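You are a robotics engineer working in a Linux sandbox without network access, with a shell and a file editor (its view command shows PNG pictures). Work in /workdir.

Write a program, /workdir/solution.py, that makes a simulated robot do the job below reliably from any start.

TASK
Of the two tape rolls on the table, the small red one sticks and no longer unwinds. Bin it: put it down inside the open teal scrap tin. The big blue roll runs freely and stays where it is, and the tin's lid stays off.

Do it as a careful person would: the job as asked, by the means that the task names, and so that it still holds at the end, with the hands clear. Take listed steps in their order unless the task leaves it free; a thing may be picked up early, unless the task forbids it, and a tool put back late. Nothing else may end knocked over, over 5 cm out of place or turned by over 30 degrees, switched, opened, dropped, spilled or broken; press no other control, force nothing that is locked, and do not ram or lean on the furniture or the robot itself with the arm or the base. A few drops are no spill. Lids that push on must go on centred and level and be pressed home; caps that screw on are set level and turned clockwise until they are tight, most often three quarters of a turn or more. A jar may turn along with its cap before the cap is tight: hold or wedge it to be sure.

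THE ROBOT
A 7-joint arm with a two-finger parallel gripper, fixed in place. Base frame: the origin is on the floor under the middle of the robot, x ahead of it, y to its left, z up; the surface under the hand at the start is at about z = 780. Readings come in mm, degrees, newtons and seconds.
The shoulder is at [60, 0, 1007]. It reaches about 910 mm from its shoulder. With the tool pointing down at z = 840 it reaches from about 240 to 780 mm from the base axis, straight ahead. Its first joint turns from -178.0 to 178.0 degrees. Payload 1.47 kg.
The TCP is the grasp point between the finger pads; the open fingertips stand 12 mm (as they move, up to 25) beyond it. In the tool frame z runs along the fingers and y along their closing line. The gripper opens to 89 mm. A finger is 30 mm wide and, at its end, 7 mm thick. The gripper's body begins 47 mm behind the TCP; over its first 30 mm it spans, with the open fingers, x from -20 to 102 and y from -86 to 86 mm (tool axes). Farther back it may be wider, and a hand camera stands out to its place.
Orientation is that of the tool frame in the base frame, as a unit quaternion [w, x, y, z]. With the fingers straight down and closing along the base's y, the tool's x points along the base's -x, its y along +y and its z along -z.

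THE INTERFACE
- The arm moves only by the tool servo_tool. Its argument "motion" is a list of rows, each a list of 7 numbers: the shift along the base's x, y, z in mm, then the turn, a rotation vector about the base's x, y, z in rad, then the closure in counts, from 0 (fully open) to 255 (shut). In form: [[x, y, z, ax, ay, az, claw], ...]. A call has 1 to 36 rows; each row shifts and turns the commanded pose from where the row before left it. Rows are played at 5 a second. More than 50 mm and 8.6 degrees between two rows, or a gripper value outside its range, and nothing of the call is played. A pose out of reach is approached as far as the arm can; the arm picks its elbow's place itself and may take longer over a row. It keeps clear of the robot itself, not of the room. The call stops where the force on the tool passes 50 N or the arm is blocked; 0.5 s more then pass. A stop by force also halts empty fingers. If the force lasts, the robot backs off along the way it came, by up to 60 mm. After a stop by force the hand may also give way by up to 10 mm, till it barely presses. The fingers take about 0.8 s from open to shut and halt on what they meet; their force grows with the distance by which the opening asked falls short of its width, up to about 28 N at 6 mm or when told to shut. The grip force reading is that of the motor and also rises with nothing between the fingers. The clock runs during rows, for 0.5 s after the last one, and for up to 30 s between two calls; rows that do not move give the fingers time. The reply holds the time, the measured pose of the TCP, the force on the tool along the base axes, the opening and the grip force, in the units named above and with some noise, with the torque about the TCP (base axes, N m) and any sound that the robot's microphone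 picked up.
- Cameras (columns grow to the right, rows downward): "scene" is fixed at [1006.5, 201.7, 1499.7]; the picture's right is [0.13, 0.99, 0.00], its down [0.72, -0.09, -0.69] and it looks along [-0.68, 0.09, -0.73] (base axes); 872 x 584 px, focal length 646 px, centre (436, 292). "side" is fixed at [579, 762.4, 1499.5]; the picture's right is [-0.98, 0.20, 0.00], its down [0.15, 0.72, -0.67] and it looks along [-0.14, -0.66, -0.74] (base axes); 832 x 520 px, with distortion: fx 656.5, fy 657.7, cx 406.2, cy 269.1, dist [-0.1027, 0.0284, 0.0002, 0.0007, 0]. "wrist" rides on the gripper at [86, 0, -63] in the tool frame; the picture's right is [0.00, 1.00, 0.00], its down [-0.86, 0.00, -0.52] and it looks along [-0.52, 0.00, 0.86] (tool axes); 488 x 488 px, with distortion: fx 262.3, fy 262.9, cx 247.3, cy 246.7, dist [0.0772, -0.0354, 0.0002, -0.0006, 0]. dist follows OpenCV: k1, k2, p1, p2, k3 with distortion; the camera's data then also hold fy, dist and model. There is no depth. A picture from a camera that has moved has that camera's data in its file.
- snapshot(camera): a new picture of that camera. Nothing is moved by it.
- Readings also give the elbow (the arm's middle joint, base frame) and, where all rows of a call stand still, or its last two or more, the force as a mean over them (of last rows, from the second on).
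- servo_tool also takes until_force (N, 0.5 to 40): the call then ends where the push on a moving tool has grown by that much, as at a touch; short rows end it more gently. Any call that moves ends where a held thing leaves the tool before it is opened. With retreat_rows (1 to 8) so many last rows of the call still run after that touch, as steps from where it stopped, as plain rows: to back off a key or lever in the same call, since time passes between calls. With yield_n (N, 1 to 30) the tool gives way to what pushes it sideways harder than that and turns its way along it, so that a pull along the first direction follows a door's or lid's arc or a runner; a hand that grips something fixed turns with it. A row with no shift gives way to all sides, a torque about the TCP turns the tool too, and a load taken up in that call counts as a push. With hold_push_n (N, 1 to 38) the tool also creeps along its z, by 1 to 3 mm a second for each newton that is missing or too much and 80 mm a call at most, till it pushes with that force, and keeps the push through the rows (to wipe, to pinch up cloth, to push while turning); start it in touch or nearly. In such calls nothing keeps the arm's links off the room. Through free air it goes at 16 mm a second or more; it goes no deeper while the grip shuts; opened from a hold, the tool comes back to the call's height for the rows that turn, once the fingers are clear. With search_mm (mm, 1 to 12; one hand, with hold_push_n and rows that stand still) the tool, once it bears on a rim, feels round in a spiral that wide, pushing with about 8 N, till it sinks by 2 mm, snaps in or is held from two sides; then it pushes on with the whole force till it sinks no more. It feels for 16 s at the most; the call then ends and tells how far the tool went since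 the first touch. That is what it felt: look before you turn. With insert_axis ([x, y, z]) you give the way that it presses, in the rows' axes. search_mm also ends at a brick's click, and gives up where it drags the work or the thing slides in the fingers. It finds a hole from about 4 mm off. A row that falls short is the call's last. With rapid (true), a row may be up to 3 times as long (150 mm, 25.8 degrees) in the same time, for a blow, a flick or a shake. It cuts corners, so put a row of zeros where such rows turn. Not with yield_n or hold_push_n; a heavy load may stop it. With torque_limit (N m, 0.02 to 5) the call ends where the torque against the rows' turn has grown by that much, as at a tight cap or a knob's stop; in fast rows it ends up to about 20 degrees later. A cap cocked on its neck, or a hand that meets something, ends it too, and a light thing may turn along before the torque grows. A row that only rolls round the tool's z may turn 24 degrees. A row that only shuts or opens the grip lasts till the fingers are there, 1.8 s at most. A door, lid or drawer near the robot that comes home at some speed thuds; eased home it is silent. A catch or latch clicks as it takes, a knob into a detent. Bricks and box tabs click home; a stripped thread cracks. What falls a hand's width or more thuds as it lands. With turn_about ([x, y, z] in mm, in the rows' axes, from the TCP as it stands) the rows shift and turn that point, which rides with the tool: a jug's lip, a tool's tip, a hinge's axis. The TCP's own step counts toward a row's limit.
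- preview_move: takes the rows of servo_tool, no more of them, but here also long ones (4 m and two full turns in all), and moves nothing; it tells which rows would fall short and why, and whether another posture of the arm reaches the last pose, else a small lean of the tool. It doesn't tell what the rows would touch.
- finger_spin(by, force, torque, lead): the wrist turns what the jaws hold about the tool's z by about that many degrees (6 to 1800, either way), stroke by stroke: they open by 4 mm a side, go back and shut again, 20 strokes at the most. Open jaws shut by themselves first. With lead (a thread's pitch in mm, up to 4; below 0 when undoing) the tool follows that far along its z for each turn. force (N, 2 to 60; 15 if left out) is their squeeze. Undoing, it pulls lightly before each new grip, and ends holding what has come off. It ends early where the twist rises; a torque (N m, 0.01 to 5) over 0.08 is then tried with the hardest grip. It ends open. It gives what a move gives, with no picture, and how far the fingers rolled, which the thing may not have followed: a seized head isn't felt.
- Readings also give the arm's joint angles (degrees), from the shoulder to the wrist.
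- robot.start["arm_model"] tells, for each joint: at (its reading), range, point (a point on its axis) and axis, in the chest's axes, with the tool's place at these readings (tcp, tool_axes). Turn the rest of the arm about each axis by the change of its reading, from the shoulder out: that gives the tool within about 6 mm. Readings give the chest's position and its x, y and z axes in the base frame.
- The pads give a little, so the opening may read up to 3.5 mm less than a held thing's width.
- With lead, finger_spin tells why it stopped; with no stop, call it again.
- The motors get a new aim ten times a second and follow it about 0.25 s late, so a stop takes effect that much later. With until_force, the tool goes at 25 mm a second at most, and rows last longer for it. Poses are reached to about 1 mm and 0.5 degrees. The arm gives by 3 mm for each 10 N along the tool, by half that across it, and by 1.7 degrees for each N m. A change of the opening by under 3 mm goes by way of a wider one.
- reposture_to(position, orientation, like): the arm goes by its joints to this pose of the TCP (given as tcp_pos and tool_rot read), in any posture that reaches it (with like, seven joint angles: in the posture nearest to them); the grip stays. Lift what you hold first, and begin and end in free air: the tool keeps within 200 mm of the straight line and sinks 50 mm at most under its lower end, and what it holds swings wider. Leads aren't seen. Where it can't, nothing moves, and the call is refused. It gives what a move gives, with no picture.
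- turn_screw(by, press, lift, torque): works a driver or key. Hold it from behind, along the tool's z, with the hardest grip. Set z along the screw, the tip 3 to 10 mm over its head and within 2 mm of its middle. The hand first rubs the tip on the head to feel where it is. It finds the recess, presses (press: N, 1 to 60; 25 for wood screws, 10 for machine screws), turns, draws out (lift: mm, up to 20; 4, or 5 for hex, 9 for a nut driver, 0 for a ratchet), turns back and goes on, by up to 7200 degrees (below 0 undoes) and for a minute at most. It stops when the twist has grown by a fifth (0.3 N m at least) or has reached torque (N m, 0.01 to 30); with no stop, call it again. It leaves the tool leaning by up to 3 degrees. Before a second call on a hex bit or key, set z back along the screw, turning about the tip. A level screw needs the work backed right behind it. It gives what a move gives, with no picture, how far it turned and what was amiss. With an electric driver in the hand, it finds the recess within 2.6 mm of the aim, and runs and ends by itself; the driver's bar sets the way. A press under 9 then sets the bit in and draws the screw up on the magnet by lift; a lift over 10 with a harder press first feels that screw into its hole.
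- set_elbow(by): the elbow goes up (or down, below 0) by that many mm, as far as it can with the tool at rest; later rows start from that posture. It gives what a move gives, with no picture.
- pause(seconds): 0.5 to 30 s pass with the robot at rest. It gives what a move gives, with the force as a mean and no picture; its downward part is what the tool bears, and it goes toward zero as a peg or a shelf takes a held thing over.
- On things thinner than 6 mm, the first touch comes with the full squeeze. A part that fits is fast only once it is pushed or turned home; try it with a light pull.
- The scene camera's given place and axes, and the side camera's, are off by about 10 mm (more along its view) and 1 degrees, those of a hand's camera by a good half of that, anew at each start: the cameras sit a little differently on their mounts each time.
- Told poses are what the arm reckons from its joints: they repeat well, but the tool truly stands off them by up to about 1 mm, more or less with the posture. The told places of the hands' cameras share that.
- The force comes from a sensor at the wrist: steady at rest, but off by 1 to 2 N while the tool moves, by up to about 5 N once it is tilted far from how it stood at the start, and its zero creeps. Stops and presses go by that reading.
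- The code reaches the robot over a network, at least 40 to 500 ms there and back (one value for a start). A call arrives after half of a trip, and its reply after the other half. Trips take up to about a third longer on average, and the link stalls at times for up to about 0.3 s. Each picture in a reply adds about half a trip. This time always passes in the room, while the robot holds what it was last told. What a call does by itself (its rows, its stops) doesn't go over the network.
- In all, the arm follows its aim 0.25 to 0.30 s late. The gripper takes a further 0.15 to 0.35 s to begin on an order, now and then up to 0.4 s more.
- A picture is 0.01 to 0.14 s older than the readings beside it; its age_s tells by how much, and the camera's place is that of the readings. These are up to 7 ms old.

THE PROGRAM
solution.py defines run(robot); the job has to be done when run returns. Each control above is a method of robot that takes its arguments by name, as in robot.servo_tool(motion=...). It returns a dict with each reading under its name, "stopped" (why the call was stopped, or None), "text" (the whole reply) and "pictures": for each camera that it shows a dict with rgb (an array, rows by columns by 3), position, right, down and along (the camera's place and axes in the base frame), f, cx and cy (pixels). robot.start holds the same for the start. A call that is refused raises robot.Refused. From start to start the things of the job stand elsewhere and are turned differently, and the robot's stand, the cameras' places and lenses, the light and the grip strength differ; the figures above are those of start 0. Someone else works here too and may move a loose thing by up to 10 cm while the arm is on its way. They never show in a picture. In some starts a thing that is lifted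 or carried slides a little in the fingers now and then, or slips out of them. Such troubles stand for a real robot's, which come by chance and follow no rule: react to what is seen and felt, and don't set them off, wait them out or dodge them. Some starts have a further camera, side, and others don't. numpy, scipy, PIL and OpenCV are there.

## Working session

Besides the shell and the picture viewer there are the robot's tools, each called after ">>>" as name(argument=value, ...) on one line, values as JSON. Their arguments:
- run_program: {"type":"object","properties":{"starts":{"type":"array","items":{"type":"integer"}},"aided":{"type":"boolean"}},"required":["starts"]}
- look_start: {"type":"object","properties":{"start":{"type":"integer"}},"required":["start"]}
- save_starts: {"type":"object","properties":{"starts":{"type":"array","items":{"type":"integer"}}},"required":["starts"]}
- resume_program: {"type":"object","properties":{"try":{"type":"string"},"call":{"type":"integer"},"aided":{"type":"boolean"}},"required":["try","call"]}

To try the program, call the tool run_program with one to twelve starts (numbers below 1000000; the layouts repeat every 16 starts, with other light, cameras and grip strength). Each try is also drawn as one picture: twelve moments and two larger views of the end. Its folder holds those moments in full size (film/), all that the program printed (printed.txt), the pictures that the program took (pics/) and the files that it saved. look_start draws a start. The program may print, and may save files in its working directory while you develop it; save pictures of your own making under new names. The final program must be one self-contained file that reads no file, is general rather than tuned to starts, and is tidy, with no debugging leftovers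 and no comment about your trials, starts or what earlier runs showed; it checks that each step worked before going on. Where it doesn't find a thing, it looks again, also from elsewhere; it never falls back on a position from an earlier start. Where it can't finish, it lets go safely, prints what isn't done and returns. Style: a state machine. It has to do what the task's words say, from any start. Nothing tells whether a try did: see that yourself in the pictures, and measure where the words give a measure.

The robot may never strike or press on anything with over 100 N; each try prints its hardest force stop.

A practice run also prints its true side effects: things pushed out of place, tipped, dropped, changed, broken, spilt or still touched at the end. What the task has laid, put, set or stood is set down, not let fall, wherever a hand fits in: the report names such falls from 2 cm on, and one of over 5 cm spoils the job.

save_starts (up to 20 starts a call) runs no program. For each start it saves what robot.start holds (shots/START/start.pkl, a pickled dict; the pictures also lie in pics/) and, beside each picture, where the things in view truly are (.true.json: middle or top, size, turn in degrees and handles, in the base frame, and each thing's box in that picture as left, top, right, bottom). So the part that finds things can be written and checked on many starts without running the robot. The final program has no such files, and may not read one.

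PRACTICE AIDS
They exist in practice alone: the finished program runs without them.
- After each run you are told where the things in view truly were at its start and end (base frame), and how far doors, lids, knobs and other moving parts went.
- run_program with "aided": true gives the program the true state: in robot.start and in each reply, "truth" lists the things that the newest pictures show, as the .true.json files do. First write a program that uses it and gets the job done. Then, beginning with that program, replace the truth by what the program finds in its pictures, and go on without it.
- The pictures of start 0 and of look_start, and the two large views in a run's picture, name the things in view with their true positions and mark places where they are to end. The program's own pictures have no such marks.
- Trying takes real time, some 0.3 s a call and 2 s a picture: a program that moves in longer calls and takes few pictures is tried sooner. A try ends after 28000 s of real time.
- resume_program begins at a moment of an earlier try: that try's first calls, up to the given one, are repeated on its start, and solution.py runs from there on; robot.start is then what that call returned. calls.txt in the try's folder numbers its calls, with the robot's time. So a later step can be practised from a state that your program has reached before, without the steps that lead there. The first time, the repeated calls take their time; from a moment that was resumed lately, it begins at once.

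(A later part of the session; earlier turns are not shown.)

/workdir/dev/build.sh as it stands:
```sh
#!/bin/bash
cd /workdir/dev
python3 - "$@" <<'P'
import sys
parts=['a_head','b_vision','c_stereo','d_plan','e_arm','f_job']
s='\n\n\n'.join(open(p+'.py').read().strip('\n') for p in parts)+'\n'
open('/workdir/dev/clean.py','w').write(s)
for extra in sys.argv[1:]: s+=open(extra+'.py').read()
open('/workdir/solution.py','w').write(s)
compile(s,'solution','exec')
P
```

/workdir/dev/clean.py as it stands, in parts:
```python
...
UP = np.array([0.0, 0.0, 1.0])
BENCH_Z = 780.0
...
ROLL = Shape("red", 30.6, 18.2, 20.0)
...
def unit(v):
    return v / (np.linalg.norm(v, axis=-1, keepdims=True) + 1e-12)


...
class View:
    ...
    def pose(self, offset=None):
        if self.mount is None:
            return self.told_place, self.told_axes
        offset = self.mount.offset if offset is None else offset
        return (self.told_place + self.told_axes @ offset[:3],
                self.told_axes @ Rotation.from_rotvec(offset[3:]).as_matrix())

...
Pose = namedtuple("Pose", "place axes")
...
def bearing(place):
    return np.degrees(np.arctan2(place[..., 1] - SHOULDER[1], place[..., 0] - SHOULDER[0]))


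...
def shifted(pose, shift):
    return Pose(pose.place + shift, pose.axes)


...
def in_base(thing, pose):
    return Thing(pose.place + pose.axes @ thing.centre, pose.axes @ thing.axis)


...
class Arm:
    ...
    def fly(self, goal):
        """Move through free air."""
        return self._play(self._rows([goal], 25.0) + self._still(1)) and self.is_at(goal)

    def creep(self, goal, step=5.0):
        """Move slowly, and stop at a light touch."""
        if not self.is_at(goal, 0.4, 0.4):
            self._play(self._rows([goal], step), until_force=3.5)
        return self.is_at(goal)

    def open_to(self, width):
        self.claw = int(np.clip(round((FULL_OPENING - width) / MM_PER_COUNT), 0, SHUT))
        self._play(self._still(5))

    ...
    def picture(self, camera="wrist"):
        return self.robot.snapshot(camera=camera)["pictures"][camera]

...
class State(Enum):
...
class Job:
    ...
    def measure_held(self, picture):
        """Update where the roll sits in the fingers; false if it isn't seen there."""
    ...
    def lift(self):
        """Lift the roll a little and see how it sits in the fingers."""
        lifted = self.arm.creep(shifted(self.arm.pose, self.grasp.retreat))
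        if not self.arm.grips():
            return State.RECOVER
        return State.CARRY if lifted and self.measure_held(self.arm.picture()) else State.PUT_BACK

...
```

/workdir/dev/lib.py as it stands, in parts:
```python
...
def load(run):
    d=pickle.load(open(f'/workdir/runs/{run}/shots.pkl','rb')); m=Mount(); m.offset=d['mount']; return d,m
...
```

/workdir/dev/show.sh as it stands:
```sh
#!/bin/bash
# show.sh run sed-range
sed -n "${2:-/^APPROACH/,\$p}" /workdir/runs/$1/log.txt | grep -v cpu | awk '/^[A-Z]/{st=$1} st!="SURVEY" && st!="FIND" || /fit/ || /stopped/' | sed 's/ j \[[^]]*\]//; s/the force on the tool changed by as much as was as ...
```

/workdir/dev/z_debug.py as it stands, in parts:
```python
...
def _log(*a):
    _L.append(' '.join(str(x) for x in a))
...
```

```bash
cd /workdir/dev; for r in 018_start8 018_start1; do echo == $r; ./show.sh $r | cut -c1-170; done; grep -h -B0 cpu ../runs/018_*/log.txt | sort -k2 -n | tail -5
```

```text
== 018_start8
APPROACH
  #26 preview every row is in reach
  #27 servo 5 - t 49.2 [260.8, 565.1, 1026.8] F [-0.1, -0.1, 0.0] w 32.4 0.1  
  #28 servo 14 - t 52.6 [268.6, 709.6, 1018.6] F [0.5, -0.3, 0.1] w 32.4 0.1  
  #29 servo 19 G t 60.5 [268.6, 709.8, 836.3] F [-0.2, -0.2, 0.0] w 32.4 0.0  
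   choice wall_pinch (15, 35, -1, True)
PINCH
  #30  [('insul', [294.0, 692.0, 789.0], 0), ('scrap', [342.0, 817.0, 820.0], 0)]
   fit red [293.9 692.8 790.1] d [-0.1 -0.6  0.9] ax [ -1   1 100] sh [ 98  94  90  94  98 100] [-3.2 -5.   3.6  0.6 -0.5  0.4]
  #31 servo 1 G t 61.8 [268.3, 709.7, 837.8] F [0.1, -0.1, 0.1] w 32.4 0.0  
  #32 servo 11 G t 64.7 [282.6, 712.5, 817.8] F [0.0, -0.1, 0.2] w 32.4 0.2  
  #33 servo 6 - t 67.2 [282.5, 712.5, 817.1] F [0.1, 0.0, 0.2] w 16.5 23.0  
   held [-11.   21.7  25.5] [ 57.   0. -82.] base [293.9 692.8 790.1] []
LIFT
  #34 servo 6 G t 69.0 [267.9, 709.2, 838.2] F [-0.1, -0.3, -0.5] w 16.5 22.3  
  #35  [('insul', [280.0, 689.0, 811.0], 1), ('scrap', [342.0, 817.0, 820.0], 0)]
   held [-10.9  22.7  26.3] [ 62.   1. -78.] base [280.  688.7 810.6] [95]
CARRY
  #36 preview every row is in reach
  #37 servo 11 G t 74.9 [267.5, 708.7, 938.2] F [0.0, -0.1, -0.7] w 16.5 22.8  
  #38 servo 13 - t 78.2 [322.3, 795.5, 945.5] F [0.2, -0.2, -0.5] w 16.5 22.8  
  #39 servo 4 G t 80.4 [329.2, 818.3, 916.6] F [0.3, -0.5, -0.4] w 16.5 22.3  
   placing lean 43 spin 16 roll [ 8.5  0.  30.9] slope 11 low 25.9
AIM
  #40  [('insul', [349.0, 817.0, 886.0], 12), ('scrap', [342.0, 817.0, 820.0], 0)]
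   fit teal [342.2 817.3 820.3] d [ 0.7 -0.3  0. ] ax [  0   0 100] sh [40] 
   held [-9.6 22.3 25. ] [ 59.   1. -81.] base [349.4 817.8 888.1] [90, 90, 90, 90, 90, 90, 90, 90, 90, 90, 90, 90]
   fit teal [341.6 817.8 819.9] d [1.9 1.8 0.8] ax [  0   0 100] sh [77 91 93 96 84] [-3.2 -5.   3.6  0.6 -0.5  0.4]
CARRY
  #58 preview every row is in reach
  #59 servo 13 - t 115.8 [330.7, 818.3, 917.7] F [0.2, -0.3, -0.8] w 16.5 22.7  
  #60 servo 1 G t 116.8 [329.9, 818.3, 914.5] F [0.2, -0.3, -0.6] w 16.5 22.7  
   placing lean 43 spin 16 roll [ 8.5  0.  32.8] slope 12 low 26.9
AIM
  #61  [('insul', [350.0, 817.0, 885.0], 12), ('scrap', [342.0, 817.0, 820.0], 0)]
   fit teal [341.5 817.5 819.9] d [-0.1 -0.2  0. ] ax [  0   0 100] sh [42] 
  #62 servo 1 G t 118.5 [329.9, 818.2, 914.1] F [0.5, -0.2, -0.3] w 16.5 23.1  
   held [-9.2 21.9 24.6] [ 59.   0. -80.] base [349.6 817.8 886.2] [90, 90, 90, 90, 90, 90, 90, 90, 90, 90, 90, 90]
LOWER
  #63 servo 20 G t 123.2 [330.7, 818.2, 854.5] F [0.3, -0.5, -0.2] w 16.5 22.7  
RELEASE
  #64 servo 5 - t 125.3 [330.7, 818.3, 854.8] F [0.4, -0.7, 0.1] w 24.3 0.1  
  #65 servo 3 G t 126.6 [330.6, 818.2, 860.0] F [0.2, -0.1, 0.0] w 24.3 0.0  
  #66 servo 5 - t 128.7 [330.0, 819.0, 859.7] F [0.4, -0.4, 0.1] w 32.4 0.0  
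  #67 servo 11 G t 131.6 [330.3, 817.6, 914.8] F [0.2, -0.3, -0.5] w 32.4 0.2  
  #68  [('insul', [344.0, 818.0, 793.0], 0), ('scrap', [342.0, 817.0, 820.0], 0)]
   hang (0.10646401439628642, array([-2, 30]))
VERIFY
  #69 servo 12 G t 137.0 [321.8, 793.0, 1021.1] F [0.1, -0.2, -0.4] w 32.4 0.0  
  #70 servo 5 - t 139.5 [321.9, 793.1, 1021.2] F [0.1, -0.2, -0.2] w 88.8 0.1  
  #71 servo 6 - t 141.5 [294.3, 682.7, 1026.1] F [0.3, -0.1, -0.1] w 88.8 0.0  
  #72  [('insul', [344.0, 818.0, 793.0], 0), ('scrap', [342.0, 817.0, 820.0], 0)]
   fit teal [341.1 817.  819.8] d [-0.6 -0.8 -0.1] ax [  0   0 100] sh [95] 
   red area 4061
== 018_start1
APPROACH
  #25 preview every row is in reach
  #26 servo 5 - t 46.1 [593.3, 275.0, 1026.9] F [-0.2, -0.1, 0.2] w 32.0 0.0  
  #27 servo 1 G t 47.0 [593.2, 274.7, 1028.0] F [-0.1, -0.1, 0.0] w 32.0 0.1  
  #28 servo 7 - t 49.0 [728.1, 316.9, 1018.2] F [-2.0, -0.6, 0.2] w 32.0 0.0  
  #29 servo 19 G t 56.8 [728.0, 317.1, 838.1] F [-2.1, -0.1, 0.2] w 32.0 0.0  
   choice wall_pinch (30, 35, 1, False)
PINCH
  #30  [('insul', [670.0, 372.0, 789.0], 0), ('scrap', [695.0, 503.0, 820.0], 0)]
   fit red [721.9 339.6 789.1] d [ 0.1  0.  -0.1] ax [  0   0 100] sh [97 96 85 95 99  0] [-0.3 -2.8  9.7  0.8  0.  -0. ]
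RECOVER
  #31 servo 19 G t 65.1 [727.8, 317.1, 1019.0] F [-2.1, -0.5, 0.4] w 32.0 0.1  
  #32 servo 5 - t 67.5 [727.7, 317.2, 1018.7] F [-1.6, -0.9, -0.1] w 88.7 0.1  
   fit red [669.9 372.7 789.5] d [ 0.2 -0.  -0. ] ax [  1   1 100] sh [98 95 83 92 97] 
   fit red [670.1 372.8 789.3] d [ 0.4 -0.   0.2] ax [  1   1 100] sh [98 95 83 92 97] [-0.3 -2.9  9.9  0.8  0.   0. ]
APPROACH
  #47 preview every row is in reach
  #48 servo 5 - t 91.8 [581.0, 297.4, 1027.1] F [0.0, -0.3, 0.0] w 32.8 0.1  
  #49 servo 1 G t 92.6 [581.0, 297.8, 1027.1] F [0.0, -0.3, -0.2] w 32.8 0.1  
  #50 servo 7 - t 94.6 [654.3, 389.3, 1017.9] F [-2.0, -0.3, 0.6] w 32.8 0.0  
  #51 servo 19 G t 102.5 [654.2, 388.9, 838.1] F [-1.8, -0.6, 0.4] w 32.8 0.1  
   choice wall_pinch (30, 35, -1, False)
PINCH
  #52  [('insul', [670.0, 372.0, 789.0], 0), ('scrap', [695.0, 503.0, 820.0], 0)]
   fit red [670.  372.8 789.1] d [-0.1  0.  -0.2] ax [  0   1 100] sh [98 96 84 93 97 99] [-0.4 -3.8  9.1  0.6  0.2 -0.3]
  #53 servo 1 G t 103.5 [653.9, 390.1, 837.3] F [-1.5, -0.5, 0.6] w 32.8 0.0  
  #54 servo 9 G t 105.9 [653.8, 389.0, 815.3] F [-1.9, -0.7, 0.5] w 32.8 0.0  
  #55 servo 6 - t 108.4 [653.7, 389.3, 815.6] F [-1.8, 0.1, 1.5] w 18.9 27.6  
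   held [-10.6  22.   25.4] [ 58.   1. -82.] base [670.  372.8 789.1] []
LIFT
  #56 servo 5 G t 110.0 [654.4, 389.4, 836.7] F [-2.3, -0.1, 0.1] w 17.2 28.0  
  #57  [('insul', [669.0, 372.0, 809.0], 4), ('scrap', [695.0, 503.0, 820.0], 0)]
   held [-13.5  22.3  26.3] [ 64.   4. -77.] base [669.1 371.7 807.7] [95]
CARRY
  #58 preview every row is in reach
  #59 servo 8 G t 115.2 [654.3, 389.8, 914.4] F [-1.8, -0.5, -0.1] w 17.2 28.1  
  #60 servo 7 - t 117.2 [676.9, 513.2, 919.2] F [-2.2, -0.7, 0.1] w 17.2 27.5  
  #61 servo 1 G t 118.0 [677.5, 512.8, 919.1] F [-2.4, -0.6, -0.1] w 17.2 28.3  
  #62 servo 9 G t 120.4 [688.8, 510.1, 924.6] F [-1.1, -0.3, -0.3] w 17.2 28.4  
   placing lean 27 spin 16 roll [ 0.  -8.5 19.8] slope 20 low 11.7
AIM
  #63  [('insul', [696.0, 494.0, 893.0], 19), ('scrap', [695.0, 503.0, 820.0], 0)]
   fit teal [693.8 503.6 821.3] d [-0.2  0.3 -0. ] ax [  0   0 100] sh [60] 
  #64 servo 1 G t 122.0 [687.8, 510.3, 924.4] F [-1.2, -0.1, -0.2] w 17.2 27.7  
   held [-13.4  22.6  26.2] [ 63.   5. -78.] base [694.  494.6 891.4] [93, 93, 93, 93, 93, 93, 93, 93, 93, 93, 93, 93]
LOWER
  #65 servo 26 G t 127.8 [687.8, 509.9, 847.8] F [-1.0, -0.2, -0.3] w 16.8 27.9  
RELEASE
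  #66 servo 5 - t 129.9 [687.9, 510.2, 849.1] F [-1.2, -0.3, 0.1] w 24.0 0.1  
  #67 servo 3 G t 131.2 [687.9, 510.1, 853.8] F [-1.3, -0.1, 0.2] w 24.0 0.0  
  #68 servo 5 - t 133.2 [688.0, 510.2, 854.1] F [-1.2, -0.2, 0.0] w 32.0 0.1  
  #69 servo 15 G t 136.8 [687.4, 509.9, 924.2] F [-1.3, -0.3, 0.1] w 32.0 0.0  
  #70  [('insul', [688.0, 498.0, 793.0], 0), ('scrap', [695.0, 503.0, 820.0], 0)]
   hang (0.16706456776084977, array([ 17, -26]))
VERIFY
  #71 servo 11 G t 141.7 [668.0, 494.4, 1021.7] F [-1.4, -0.3, 0.1] w 32.0 0.1  
  #72 servo 5 - t 144.1 [668.0, 494.3, 1022.0] F [-1.2, 0.0, 0.2] w 88.7 0.0  
  #73 servo 6 - t 145.9 [581.8, 415.6, 1025.1] F [-1.6, -0.3, 0.0] w 88.7 0.0  
  #74  [('insul', [688.0, 498.0, 793.0], 0), ('scrap', [695.0, 503.0, 820.0], 0)]
   fit teal [694.4 504.  821.4] d [0.5 0.4 0. ] ax [  0   0 100] sh [93] 
   red area 2360
   cpu 5.7
   cpu 5.9
   cpu 5.9
   cpu 5.9
   cpu 6.3
```

View /workdir/runs/018_start13/film.png

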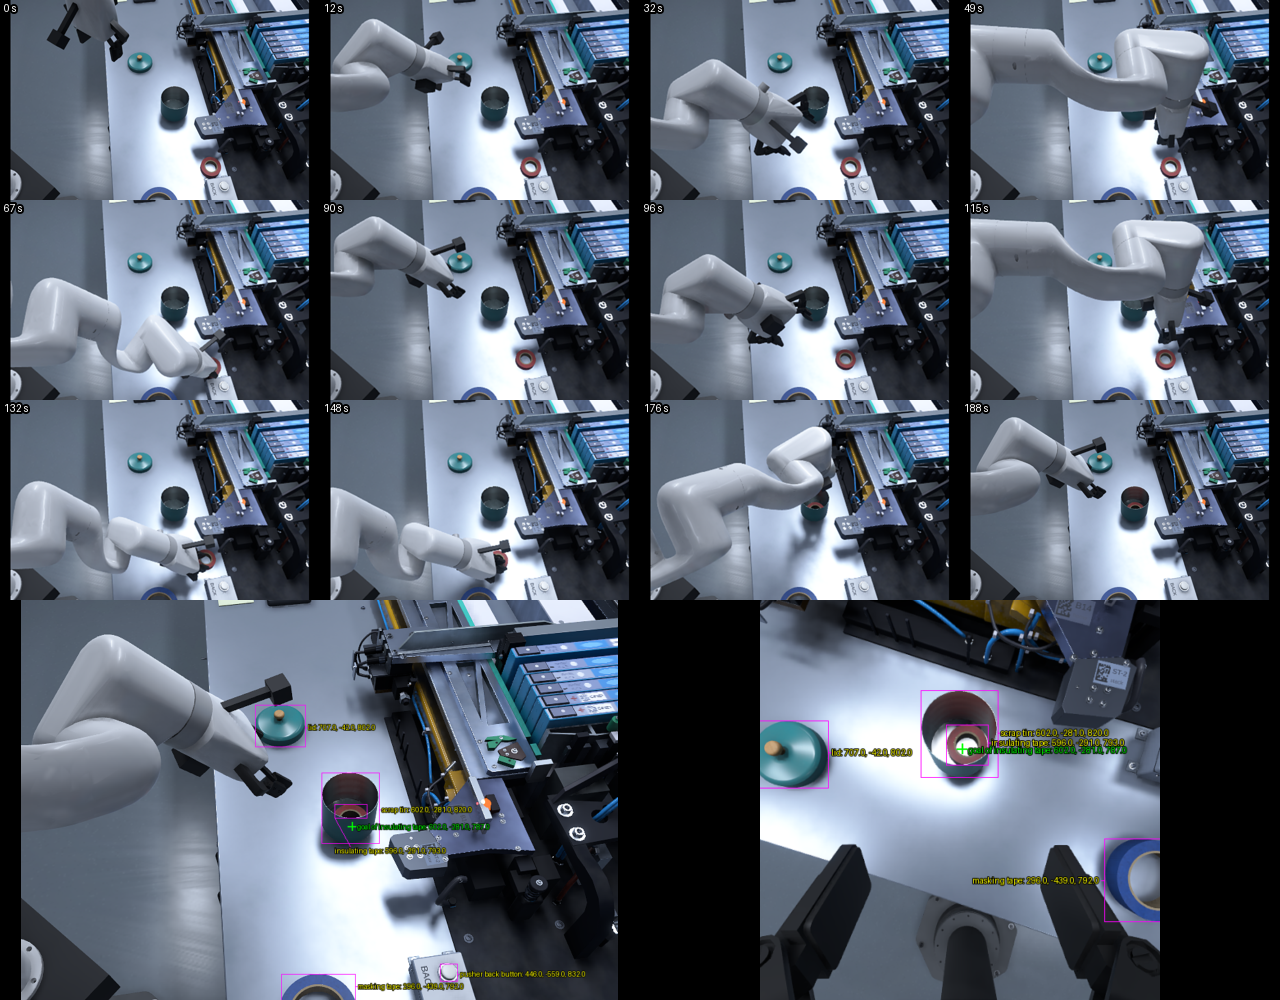

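```bash
cd /workdir/runs; ls; ls 018_start13; grep -l "left the tool" */log.txt; for f in $(grep -l "left the tool" */log.txt); do echo $f; grep -B12 "left the tool" $f | grep -E "choice|left the tool|held " | sed 's/ j \[[^]]*\]//' | cut -c1-150; done
```

```text
002_start0
003_start0
004_start16
004_start5
005_start0
006_start5
007_start13
007_start7
007_start8
007_start9
008_start2
008_start6
009_start2
009_start6
010_start0
010_start1
010_start13
010_start3
010_start7
010_start8
011_start11
011_start12
011_start14
011_start15
011_start7
011_start9
012_start2
013_start2
014_start1
014_start10
014_start15
014_start4
014_start5
014_start7
014_start8
014_start9
015_start0
015_start4
016_start0
016_start10
016_start11
016_start12
016_start14
016_start15
016_start2
016_start3
017_start1
017_start13
017_start4
017_start5
017_start6
017_start8
018_start0
018_start1
018_start12
018_start13
018_start3
018_start7
018_start8
018_start9
calls.txt
film
film.png
log.txt
pics
printed.txt
shots.pkl
solution.py
010_start7/log.txt
014_start10/log.txt
014_start7/log.txt
016_start14/log.txt
017_start13/log.txt
018_start0/log.txt
018_start13/log.txt
010_start7/log.txt
   held [-8.  20.7 28.7] [ 46.   0. -89.]
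   held [-10.9  21.9  27.2] [ 54.   4. -84.]
  #56 servo 11 - t 114.3 [664.7, 431.9, 940.1] F [-0.4, 0.0, 0.1] w 0.0 19.6 stopped in row 1: the held thing left the tool; the commanded pose is now
   held [ -7.6 -19.9  26.9] [ 46.   0. -89.]
   held [-10.2 -23.3  28.6] [ 53.  -0. -85.]
  #86 servo 10 - t 177.8 [648.9, 276.6, 950.7] F [0.3, -0.4, 1.1] w 0.0 19.9 stopped in row 7: the held thing left the tool; the commanded pose is now
014_start10/log.txt
   held [ 1.6 19.5 31.8] [  -0.    0. -100.] base [593.2 461.1 884.7] [88, 88, 88, 88, 88, 88, 88, 88, 88, 88, 88, 88]
  #101 servo 28 G t 213.4 [598.4, 476.2, 903.0] F [0.3, -0.4, 0.0] w 0.0 22.4 stopped in row 8: the held thing left the tool; the commanded pose is no
014_start7/log.txt
   held [-10.9 -22.   25.6] [ 58.  -0. -82.] base [685.6 400.4 789.2] []
   held [-12.8 -23.6  24.2] [ 65.  -6. -76.] base [683.2 400.5 811.4] [100]
  #57 servo 11 G t 123.4 [690.6, 378.7, 891.6] F [-0.5, 0.2, -0.7] w 0.0 19.8 stopped in row 7: the held thing left the tool; the commanded pose is no
   held [-10.   23.   26.7] [ 58.  -1. -82.] base [695.4 377.  789.6] []
   held [-10.   23.   26.7] [ 58.  -1. -82.] base [695.5 377.  812.2] []
  #86 servo 18 G t 183.4 [677.4, 393.5, 839.2] F [-0.5, 0.1, -0.1] w 0.0 18.4 stopped in row 1: the held thing left the tool; the commanded pose is no
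016_start14/log.txt
   held [-11.3 -21.7  25.6] [ 57.   0. -82.] base [657.8 230.9 789. ] []
   held [-12.2 -22.   27.7] [ 59.  -1. -81.] base [657.6 231.  809. ] [89, 89, 89, 89, 89, 89, 89, 89, 89, 89, 89, 89]
  #38 servo 15 - t 83.6 [658.3, 209.4, 940.7] F [-0.8, 0.9, 0.6] w 0.0 22.2 stopped in row 1: the held thing left the tool; the commanded pose is now 
   held [-10.5 -21.9  25.4] [ 57.  -0. -82.] base [658.4 233.  787.9] []
   held [-10.7 -21.   26.1] [ 60.  -2. -80.] base [659.3 232.3 809.8] [88, 88, 88, 88, 88, 88, 88, 88, 88, 88, 88, 89]
  #71 servo 11 G t 154.5 [658.6, 210.1, 879.9] F [-0.3, 0.0, 0.4] w 0.0 20.4 stopped in row 6: the held thing left the tool; the commanded pose is now
017_start13/log.txt
   held [-10.8  22.1  25.3] [ 57.   0. -82.] base [ 488.8 -496.5  789.4] []
   held [-10.8  22.1  25.3] [ 57.   0. -82.] base [ 488.3 -496.5  812.6] []
  #34 servo 21 G t 68.9 [483.2, -474.8, 839.7] F [0.2, -0.5, 0.6] w 0.0 17.5 stopped in row 1: the held thing left the tool; the commanded pose is now
   held [-11.4  21.9  24.4] [ 58.   0. -82.] base [ 488.  -496.8  789.8] []
   held [-12.2  21.7  25. ] [ 59.   4. -80.] base [ 486.1 -496.7  811.5] [100]
  #65 servo 15 G t 138.4 [457.8, -472.3, 867.1] F [-0.2, -0.9, 0.3] w 0.0 16.7 stopped in row 4: the held thing left the tool; the commanded pose is n
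018_start0/log.txt
   held [-11.3 -22.4  25.4] [ 58.  -0. -82.] base [664.9 233.6 788.4] []
   held [-10.3 -22.1  26.3] [ 62.  -1. -78.] base [665.7 233.8 808.4] [91, 91, 91, 91, 90, 90, 90, 91, 90, 90, 90, 90]
  #36 servo 8 G t 69.3 [665.4, 210.3, 879.7] F [1.0, 2.4, -2.2] w 0.0 20.5 stopped in row 6: the held thing left the tool; the commanded pose is now t
018_start13/log.txt
   held [-10.6  22.3  25.6] [ 58.   0. -82.] base [ 488.8 -496.6  789.3] []
   held [-12.2  21.9  25.5] [ 60.   4. -80.] base [ 486.7 -495.4  809. ] [100]
  #38 servo 14 G t 78.2 [477.4, -460.9, 924.8] F [0.4, -0.2, 0.4] w 0.0 17.7 stopped in row 11: the held thing left the tool; the commanded pose is no
```

```bash
cd /workdir/dev; cat > y_put.py <<'E'

_KEYS=[389.7,421.0,388.2,268.9,313.0,289.4,180.3,380.7,151.2,(359.7,61.9),(359.7,245.2),377.9,461.5,423.4,181.1,458.8]
def _layout(robot):
    p=robot.start['tcp_pos']
    return int(np.argmin([abs(p[0]-k) if np.isscalar(k) else abs(p[0]-k[0])+abs(p[1]-k[1]) for k in _KEYS]))
def SETUP(job):
    kind=PLAN[_layout(job.robot)]; lift=job.lift; left=[1]; a=job.arm
    def put_lift():
        nxt=lift()
        if not left or nxt is not State.CARRY: return nxt
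        left.pop()
        if kind[0]=='back': return State.PUT_BACK
        if kind[0]=='put':
            a.creep(shifted(a.pose,-12*UP))
            for xy in kind[1:]:
                c=in_base(job.held,a.pose).centre
                a.creep(shifted(a.pose,np.array([xy[0]-c[0],xy[1]-c[1],0])),6.0)
            a.creep(shifted(a.pose,-15*UP),2.5); a.open_to(32)
            a.creep(shifted(a.pose,-26*a.pose.axes[:,2]))
        if kind[0]=='edge':
            a.creep(shifted(a.pose,60*UP),8.0)
            r=in_base(job.held,a.pose); ax=r.axis*np.sign(r.axis[2])
            best=None
            for s in (1,-1):
                flat=unit(np.cross(a.pose.axes[:,1],UP))*s
                R=Rotation.align_vectors([flat],[ax])[0].as_matrix(); axes=R@a.pose.axes
                if best is None or axes[2,2]<best[2,2]: best=axes
            goal=Pose(r.centre-best@job.held.centre,best); _log('   edge z', best[:,2], best[:,0])
            a.fly(goal); job.measure_held(a.picture())
            r=in_base(job.held,a.pose); R=Rotation.align_vectors([unit(r.axis*[1,1,0])],[r.axis])[0].as_matrix()
            a.creep(Pose(r.centre-R@a.pose.axes@job.held.centre,R@a.pose.axes))
            a.creep(shifted(a.pose,(BENCH_Z+ROLL.radius-3-r.centre[2])*UP),2.5); a.open_to(24); a.open_to(30)
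            a.creep(shifted(a.pose,-30*a.pose.axes[:,2]),3.0)
        _log('   HARNESS DONE'); job.held=None
        return State.RECOVER
    job.lift=put_lift
    if kind[0]=='edge':
        global plan_grasps
        pg=plan_grasps
        def pg2(roll,obs):
            if not left: return pg(roll,obs)
            b=int(round(bearing(roll.centre)/15)*15)
            return [(wall_pinch,((b+d)%360,-27,s,False)) for d in (0,15,-15) for s in (1,-1)]
        plan_grasps=pg2
PLAN={13:('put',(470,-450),(500,-420),(540,-413)),0:('edge',),6:('edge',),12:('edge',),4:('back',),2:('put',(560,330))}
E
./build.sh z_debug y_put; grep -h "snap" ../runs/016_start2/log.txt | head -3;  grep -h "snap" ../runs/017_start6/log.txt | sed -n 8,10p; grep -h "snap" ../runs/017_start4/log.txt | sed -n 8,10p;  grep -h "snap" ../runs/016_start2/log.txt | sed -n 12,30p | cut -c1-140 | uniq -f3
```

```text
  #2 snap wrist [('insul', [683.0, 316.0, 789.0], 0), ('scrap', [480.0, 339.0, 820.0], 0)]
  #4 snap wrist [('insul', [683.0, 316.0, 789.0], 0), ('scrap', [480.0, 339.0, 820.0], 0)]
  #6 snap wrist [('insul', [683.0, 316.0, 789.0], 0), ('scrap', [480.0, 339.0, 820.0], 0)]
  #13 snap side [('insul', [723.0, 279.0, 789.0], 0), ('scrap', [584.0, 355.0, 820.0], 0)]
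  #15 snap wrist [('insul', [723.0, 279.0, 789.0], 0), ('scrap', [584.0, 355.0, 820.0], 0)]
  #17 snap wrist [('insul', [723.0, 279.0, 789.0], 0), ('scrap', [584.0, 355.0, 820.0], 0)]
  #13 snap side [('insul', [724.0, 156.0, 789.0], 0), ('scrap', [616.0, 429.0, 820.0], 0)]
  #15 snap wrist [('insul', [724.0, 156.0, 789.0], 0), ('scrap', [616.0, 429.0, 820.0], 0)]
  #17 snap wrist [('insul', [724.0, 156.0, 789.0], 0), ('scrap', [616.0, 429.0, 820.0], 0)]
  #21 snap wrist [('insul', [683.0, 316.0, 789.0], 0), ('scrap', [480.0, 339.0, 820.0], 0)]
  #30 snap wrist [('insul', [737.0, 351.0, 789.0], 0), ('scrap', [480.0, 339.0, 820.0], 0)]
  #56 snap wrist [('insul', [737.0, 351.0, 813.0], 0), ('scrap', [480.0, 339.0, 820.0], 0)]
  #61 snap wrist [('insul', [474.0, 331.0, 892.0], 30), ('scrap', [480.0, 339.0, 820.0], 0)]
  #68 snap wrist [('insul', [471.0, 335.0, 793.0], 0), ('scrap', [480.0, 339.0, 820.0], 0)]
```

```bash
cd /workdir; python3 - <<'E'
import json,glob
for s in (2,3,5,11):
    for f in glob.glob(f'shots/{s}/**/*scene*.true.json',recursive=True):
        d=json.load(open(f)); d=d if isinstance(d,list) else d.get('things',d)
        for t in d:
            if t['name'] in('masking tape','lid','insulating tape','scrap tin'): print(s,{k:t[k] for k in t if k in('name','centre','size','middle')})
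E
```

```text
2 {'name': 'insulating tape', 'centre': [683.0, 316.0, 789.0], 'size': [62.0, 62.0, 19.0]}
2 {'name': 'scrap tin', 'centre': [480.0, 339.0, 820.0], 'size': [96.0, 96.0, 80.0]}
3 {'name': 'insulating tape', 'centre': [626.0, 317.0, 791.0], 'size': [62.0, 62.0, 19.0]}
3 {'name': 'scrap tin', 'centre': [393.0, 226.0, 820.0], 'size': [96.0, 96.0, 80.0]}
3 {'name': 'lid', 'centre': [184.0, 566.0, 802.0], 'size': [101.0, 101.0, 44.0]}
5 {'name': 'insulating tape', 'centre': [633.0, 385.0, 789.0], 'size': [62.0, 62.0, 19.0]}
5 {'name': 'scrap tin', 'centre': [478.0, 335.0, 820.0], 'size': [96.0, 96.0, 80.0]}
5 {'name': 'lid', 'centre': [431.0, 531.0, 802.0], 'size': [101.0, 101.0, 44.0]}
11 {'name': 'insulating tape', 'centre': [534.0, 264.0, 789.0], 'size': [62.0, 62.0, 19.0]}
11 {'name': 'scrap tin', 'centre': [752.0, 323.0, 820.0], 'size': [96.0, 96.0, 80.0]}
```

```bash
cd /workdir; grep -h -o "masking[^}]*}" shots/*/pics/*.true.json | head -3; python3 - <<'E'
import json,glob
for s in (2,3,5,11):
    for f in glob.glob(f'shots/{s}/**/*.true.json',recursive=True):
        d=json.load(open(f)); d=d if isinstance(d,list) else d.get('things',d)
        for t in d:
            if t['name'] in('masking tape',): print(s,{k:t[k] for k in t if k in('name','centre','size','middle')})
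E
python3 - <<'E'
import pickle
for r in ('016_start2','016_start11','018_start3'):
    d=pickle.load(open(f'/workdir/runs/{r}/shots.pkl','rb'))
    print(r,{(t['name'],tuple(t['centre']),tuple(t['size'])) for s in d['shots'] for t in s[4] if t['name'] in('masking tape','lid')})
E
```

```text
masking tape", "centre": [649.0, 86.0, 792.0], "size": [112.0, 112.0, 25.0], "yaw": -45.0, "tilt": 0, "foot_top_z": [780.0, 805.0], "box": [427, 233, 510, 301]}
masking tape", "centre": [649.0, 86.0, 792.0], "size": [112.0, 112.0, 25.0], "yaw": -45.0, "tilt": 0, "foot_top_z": [780.0, 805.0]}
masking tape", "centre": [649.0, 86.0, 792.0], "size": [112.0, 112.0, 25.0], "yaw": -45.0, "tilt": 0, "foot_top_z": [780.0, 805.0], "box": [286, 225, 348, 281]}
016_start2 {('masking tape', (771.0, 121.0, 792.0), (112.0, 112.0, 25.0)), ('lid', (431.0, 531.0, 802.0), (101.0, 101.0, 44.0))}
016_start11 {('lid', (360.0, 601.0, 802.0), (101.0, 101.0, 44.0)), ('masking tape', (864.0, 84.0, 792.0), (112.0, 112.0, 25.0))}
018_start3 {('masking tape', (629.0, 106.0, 792.0), (112.0, 112.0, 25.0))}
```

```bash
cd /workdir/dev; python3 - <<'E'
s=open('y_put.py').read()
s=s.replace("        if kind[0]=='edge':\n            a.creep(shifted(a.pose,60*UP),8.0)","""        if kind[0]=='lean':
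            a.creep(shifted(a.pose,30*UP),8.0); c=in_base(job.held,a.pose).centre
            a.creep(shifted(a.pose,np.array([kind[1][0]-c[0],kind[1][1]-c[1],0])),10.0)
            a.creep(shifted(a.pose,(815-c[2])*UP),2.5); a.open_to(32); a.creep(shifted(a.pose,30*UP))
        if kind[0]=='edge':
            a.creep(shifted(a.pose,60*UP),8.0)""")
s=s.replace("2:('put',(560,330))","3:('lean',(629,174)),2:('lean',(745,186))")
open('y_put.py','w').write(s)
E
./build.sh z_debug y_put; tail -2 y_put.py
```

```text
        plan_grasps=pg2
PLAN={13:('put',(470,-450),(500,-420),(540,-413)),0:('edge',),6:('edge',),12:('edge',),4:('back',),3:('lean',(629,174)),2:('lean',(745,186))}
```

>>> run_program(starts=[13,0,6,12,4,3,2], aided=true)

```text
start 13: the program ran to its end; ended at 202 s after 91 calls; force stops 0; side effects: none; picture: runs/019_start13/film.png
truly, at the start (base frame, mm): insulating tape middle [489.0, -496.0, 789.0], turned 67.0 degrees; scrap tin middle [603.0, -281.0, 820.0], turned 90.0 degrees
truly, at the end (base frame, mm): insulating tape middle [592.0, -280.0, 793.0], turned 85.0 degrees; scrap tin middle [603.0, -281.0, 820.0], turned 90.0 degrees; lid middle [707.0, -42.0, 802.0], turned -135.0 degrees; masking tape middle [296.0, -439.0, 792.0], turned -135.0 degrees; pusher back button middle [446.0, -559.0, 832.0], slid to -0.0 (shut 0.0, open 5.0); stack press button middle [407.0, -597.0, 832.0], slid to -0.0 (shut 0.0, open 5.0)
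truly, parts that move: pusher back button slides from 0 (shut) to 5 (open) mm: -0 at the start, -0 to -0 on the way, -0 at the end; stack press button slides from 0 (shut) to 5 (open) mm: -0 at the start, -0 to -0 on the way, -0 at the end; cell call button slides from 0 (shut) to 5 (open) mm: -0 at the start, -0 to -0 on the way, -0 at the end; clamp switch turns from -45 (shut) to 45 (open) degrees: -45 at the start, -45 to -45 on the way, -45 at the end; middle cupboard right door turns from 0 (shut) to 110 (open) degrees: 0 at the start, 0 to 0 on the way, 0 at the end; stack pusher slides from 90 (shut) to -500 (open) mm: 0 at the start, 0 to 0 on the way, 0 at the end
Done: the red roll lies in the tin.
find surv find surv appr pinc lift reco veri find surv appr pinc lift carr aim lowe rele veri (330, 58, -1, False) lean 31 spin -14 roll [-6.  -6.  28.9] slope 34 low 12.7

start 0: the program ran to its end; ended at 129 s after 72 calls; force stops 0; side effects: none; picture: runs/019_start0/film.png
truly, at the start (base frame, mm): insulating tape middle [664.0, 233.0, 789.0], turned -130.0 degrees; scrap tin middle [511.0, 398.0, 820.0], turned 98.0 degrees; lid middle [396.0, 566.0, 802.0], turned -45.0 degrees
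truly, at the end (base frame, mm): insulating tape middle [664.0, 233.0, 789.0], turned -130.0 degrees; scrap tin middle [511.0, 398.0, 820.0], turned 98.0 degrees; masking tape middle [858.0, 90.0, 792.0], turned -45.0 degrees; pusher back button middle [912.0, 304.0, 832.0], slid to -0.0 (shut 0.0, open 5.0); stack press button middle [951.0, 266.0, 832.0], slid to -0.0 (shut 0.0, open 5.0); cell call button middle [990.0, 227.0, 832.0], slid to -0.0 (shut 0.0, open 5.0)
truly, parts that move: pusher back button slides from 0 (shut) to 5 (open) mm: -0 at the start, -0 to -0 on the way, -0 at the end; stack press button slides from 0 (shut) to 5 (open) mm: -0 at the start, -0 to -0 on the way, -0 at the end; cell call button slides from 0 (shut) to 5 (open) mm: -0 at the start, -0 to -0 on the way, -0 at the end
Not done: the red roll is not seen in the tin; the hand found no free way to the roll.
find surv find surv appr reco find surv appr reco find surv appr reco find surv appr give

start 6: the program ran to its end; ended at 121 s after 69 calls; force stops 0; side effects: none; picture: runs/019_start6/film.png
truly, at the start (base frame, mm): insulating tape middle [723.0, 279.0, 789.0], turned -174.0 degrees; scrap tin middle [584.0, 355.0, 820.0], turned -123.0 degrees
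truly, at the end (base frame, mm): insulating tape middle [723.0, 279.0, 789.0], turned -174.0 degrees; scrap tin middle [584.0, 355.0, 820.0], turned -123.0 degrees; masking tape middle [871.0, 147.0, 792.0], turned -45.0 degrees; pusher back button middle [947.0, 340.0, 832.0], slid to -0.0 (shut 0.0, open 5.0)
truly, parts that move: pusher back button slides from 0 (shut) to 5 (open) mm: -0 at the start, -0 to -0 on the way, -0 at the end; stack press button slides from 0 (shut) to 5 (open) mm: -0 at the start, -0 to -0 on the way, -0 at the end
Not done: the red roll is not seen in the tin; the hand found no free way to the roll.
find surv find surv appr reco find surv appr reco find surv appr reco find surv appr give

start 12: the program ran to its end; ended at 161 s after 73 calls; force stops 0; side effects: none; picture: runs/019_start12/film.png
truly, at the start (base frame, mm): insulating tape middle [568.0, 378.0, 789.0], turned 168.0 degrees; scrap tin middle [458.0, 494.0, 820.0], turned -144.0 degrees; masking tape middle [649.0, 86.0, 792.0], turned -45.0 degrees
truly, at the end (base frame, mm): insulating tape middle [568.0, 378.0, 789.0], turned 168.0 degrees; scrap tin middle [458.0, 494.0, 820.0], turned -144.0 degrees; stack press button middle [810.0, 194.0, 832.0], slid to -0.0 (shut 0.0, open 5.0); masking tape middle [649.0, 86.0, 792.0], turned -45.0 degrees; lid middle [255.0, 495.0, 802.0], turned -45.0 degrees; cell call button middle [849.0, 156.0, 832.0], slid to -0.0 (shut 0.0, open 5.0)
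truly, parts that move: pusher back button slides from 0 (shut) to 5 (open) mm: -0 at the start, -0 to -0 on the way, -0 at the end; stack press button slides from 0 (shut) to 5 (open) mm: -0 at the start, -0 to -0 on the way, -0 at the end; cell call button slides from 0 (shut) to 5 (open) mm: -0 at the start, -0 to -0 on the way, -0 at the end
Not done: the red roll is not seen in the tin; the hand found no free way to the roll.
find surv find surv appr reco find surv appr reco find surv appr reco find surv appr give

start 4: the program ran to its end; ended at 177 s after 87 calls; force stops 0; side effects: none; picture: runs/019_start4/film.png
truly, at the start (base frame, mm): insulating tape middle [724.0, 156.0, 789.0], turned -161.0 degrees; scrap tin middle [616.0, 429.0, 820.0], turned 37.0 degrees
truly, at the end (base frame, mm): insulating tape middle [606.0, 423.0, 793.0], turned -117.0 degrees; scrap tin middle [616.0, 429.0, 820.0], turned 37.0 degrees; lid middle [431.0, 601.0, 802.0], turned -45.0 degrees; masking tape middle [846.0, 267.0, 792.0], turned -45.0 degrees
truly, parts that move: pusher back button slides from 0 (shut) to 5 (open) mm: -0 at the start, -0 to -0 on the way, -0 at the end; stack press button slides from 0 (shut) to 5 (open) mm: -0 at the start, -0 to -0 on the way, -0 at the end; cell call button slides from 0 (shut) to 5 (open) mm: -0 at the start, -0 to -0 on the way, -0 at the end; clamp switch turns from -45 (shut) to 45 (open) degrees: -45 at the start, -45 to -45 on the way, -45 at the end; middle cupboard right door turns from 0 (shut) to 110 (open) degrees: 0 at the start, 0 to 0 on the way, 0 at the end; main switch turns from -90 (shut) to 0 (open) degrees: 0 at the start, 0 to 0 on the way, 0 at the end
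Done: the red roll lies in the tin.
find surv find surv appr pinc lift put_ reco veri find surv appr pinc lift carr aim lowe rele veri (0, 35, 1, False) lean 15 spin -1 roll [-7.9  3.3 17.7] slope 28 low 4.9

start 3: the program ran to its end; ended at 184 s after 85 calls; force stops 0; side effects: none; picture: runs/019_start3/film.png
truly, at the start (base frame, mm): insulating tape middle [626.0, 317.0, 791.0], turned -65.0 degrees; scrap tin middle [393.0, 226.0, 820.0], turned 48.0 degrees; lid middle [184.0, 566.0, 802.0], turned -45.0 degrees
truly, at the end (base frame, mm): insulating tape middle [382.0, 225.0, 793.0], turned -56.0 degrees; scrap tin middle [393.0, 226.0, 820.0], turned 48.0 degrees; masking tape middle [629.0, 106.0, 792.0], turned -45.0 degrees; pusher back button middle [700.0, 304.0, 832.0], slid to -0.0 (shut 0.0, open 5.0); stack press button middle [739.0, 265.0, 832.0], slid to -0.0 (shut 0.0, open 5.0)
truly, parts that move: pusher back button slides from 0 (shut) to 5 (open) mm: -0 at the start, -0 to -0 on the way, -0 at the end; stack press button slides from 0 (shut) to 5 (open) mm: -0 at the start, -0 to -0 on the way, -0 at the end; cell call button slides from 0 (shut) to 5 (open) mm: -0 at the start, -0 to -0 on the way, -0 at the end; clamp switch turns from -45 (shut) to 45 (open) degrees: -45 at the start, -45 to -45 on the way, -45 at the end; main switch turns from -90 (shut) to 0 (open) degrees: 0 at the start, 0 to 0 on the way, 0 at the end; feed start button slides from 0 (shut) to 5 (open) mm: -0 at the start, -0 to -0 on the way, -0 at the end; middle cupboard right door turns from 0 (shut) to 110 (open) degrees: 0 at the start, 0 to 0 on the way, 0 at the end
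Done: the red roll lies in the tin.
find surv find surv appr pinc lift reco veri find surv appr pinc lift carr aim lowe rele veri (0, 35, -1, False) lean 19 spin 16 roll [-3.3 -7.9 14.8] slope 27 low 2.3

start 2: the program ran to its end; ended at 315 s after 144 calls; force stops 0; side effects: none; picture: runs/019_start2/film.png
truly, at the start (base frame, mm): insulating tape middle [683.0, 316.0, 789.0], turned 42.0 degrees; scrap tin middle [480.0, 339.0, 820.0], turned -38.0 degrees
truly, at the end (base frame, mm): insulating tape middle [472.0, 335.0, 793.0], turned 85.0 degrees; scrap tin middle [480.0, 339.0, 820.0], turned -38.0 degrees; lid middle [431.0, 531.0, 802.0], turned -45.0 degrees
truly, parts that move: pusher back button slides from 0 (shut) to 5 (open) mm: -0 at the start, -0 to -0 on the way, -0 at the end; stack press button slides from 0 (shut) to 5 (open) mm: -0 at the start, -0 to -0 on the way, -0 at the end; cell call button slides from 0 (shut) to 5 (open) mm: -0 at the start, -0 to -0 on the way, -0 at the end; clamp switch turns from -45 (shut) to 45 (open) degrees: -45 at the start, -45 to -45 on the way, -45 at the end; middle cupboard right door turns from 0 (shut) to 110 (open) degrees: 0 at the start, 0 to 0 on the way, 0 at the end; middle cupboard left door turns from 0 (shut) to 110 (open) degrees: 0 at the start, 0 to 0 on the way, 0 at the end
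Done: the red roll lies in the tin.
find surv find surv appr pinc reco find surv appr pinc lift reco veri find surv appr pinc lift reco veri find surv appr pinc lift carr reco carr aim carr aim lowe rele veri (15, 35, 1, False) lean 23 spin -1 roll [-7.9  3.3 16. ] slope 27 low 3.0
```

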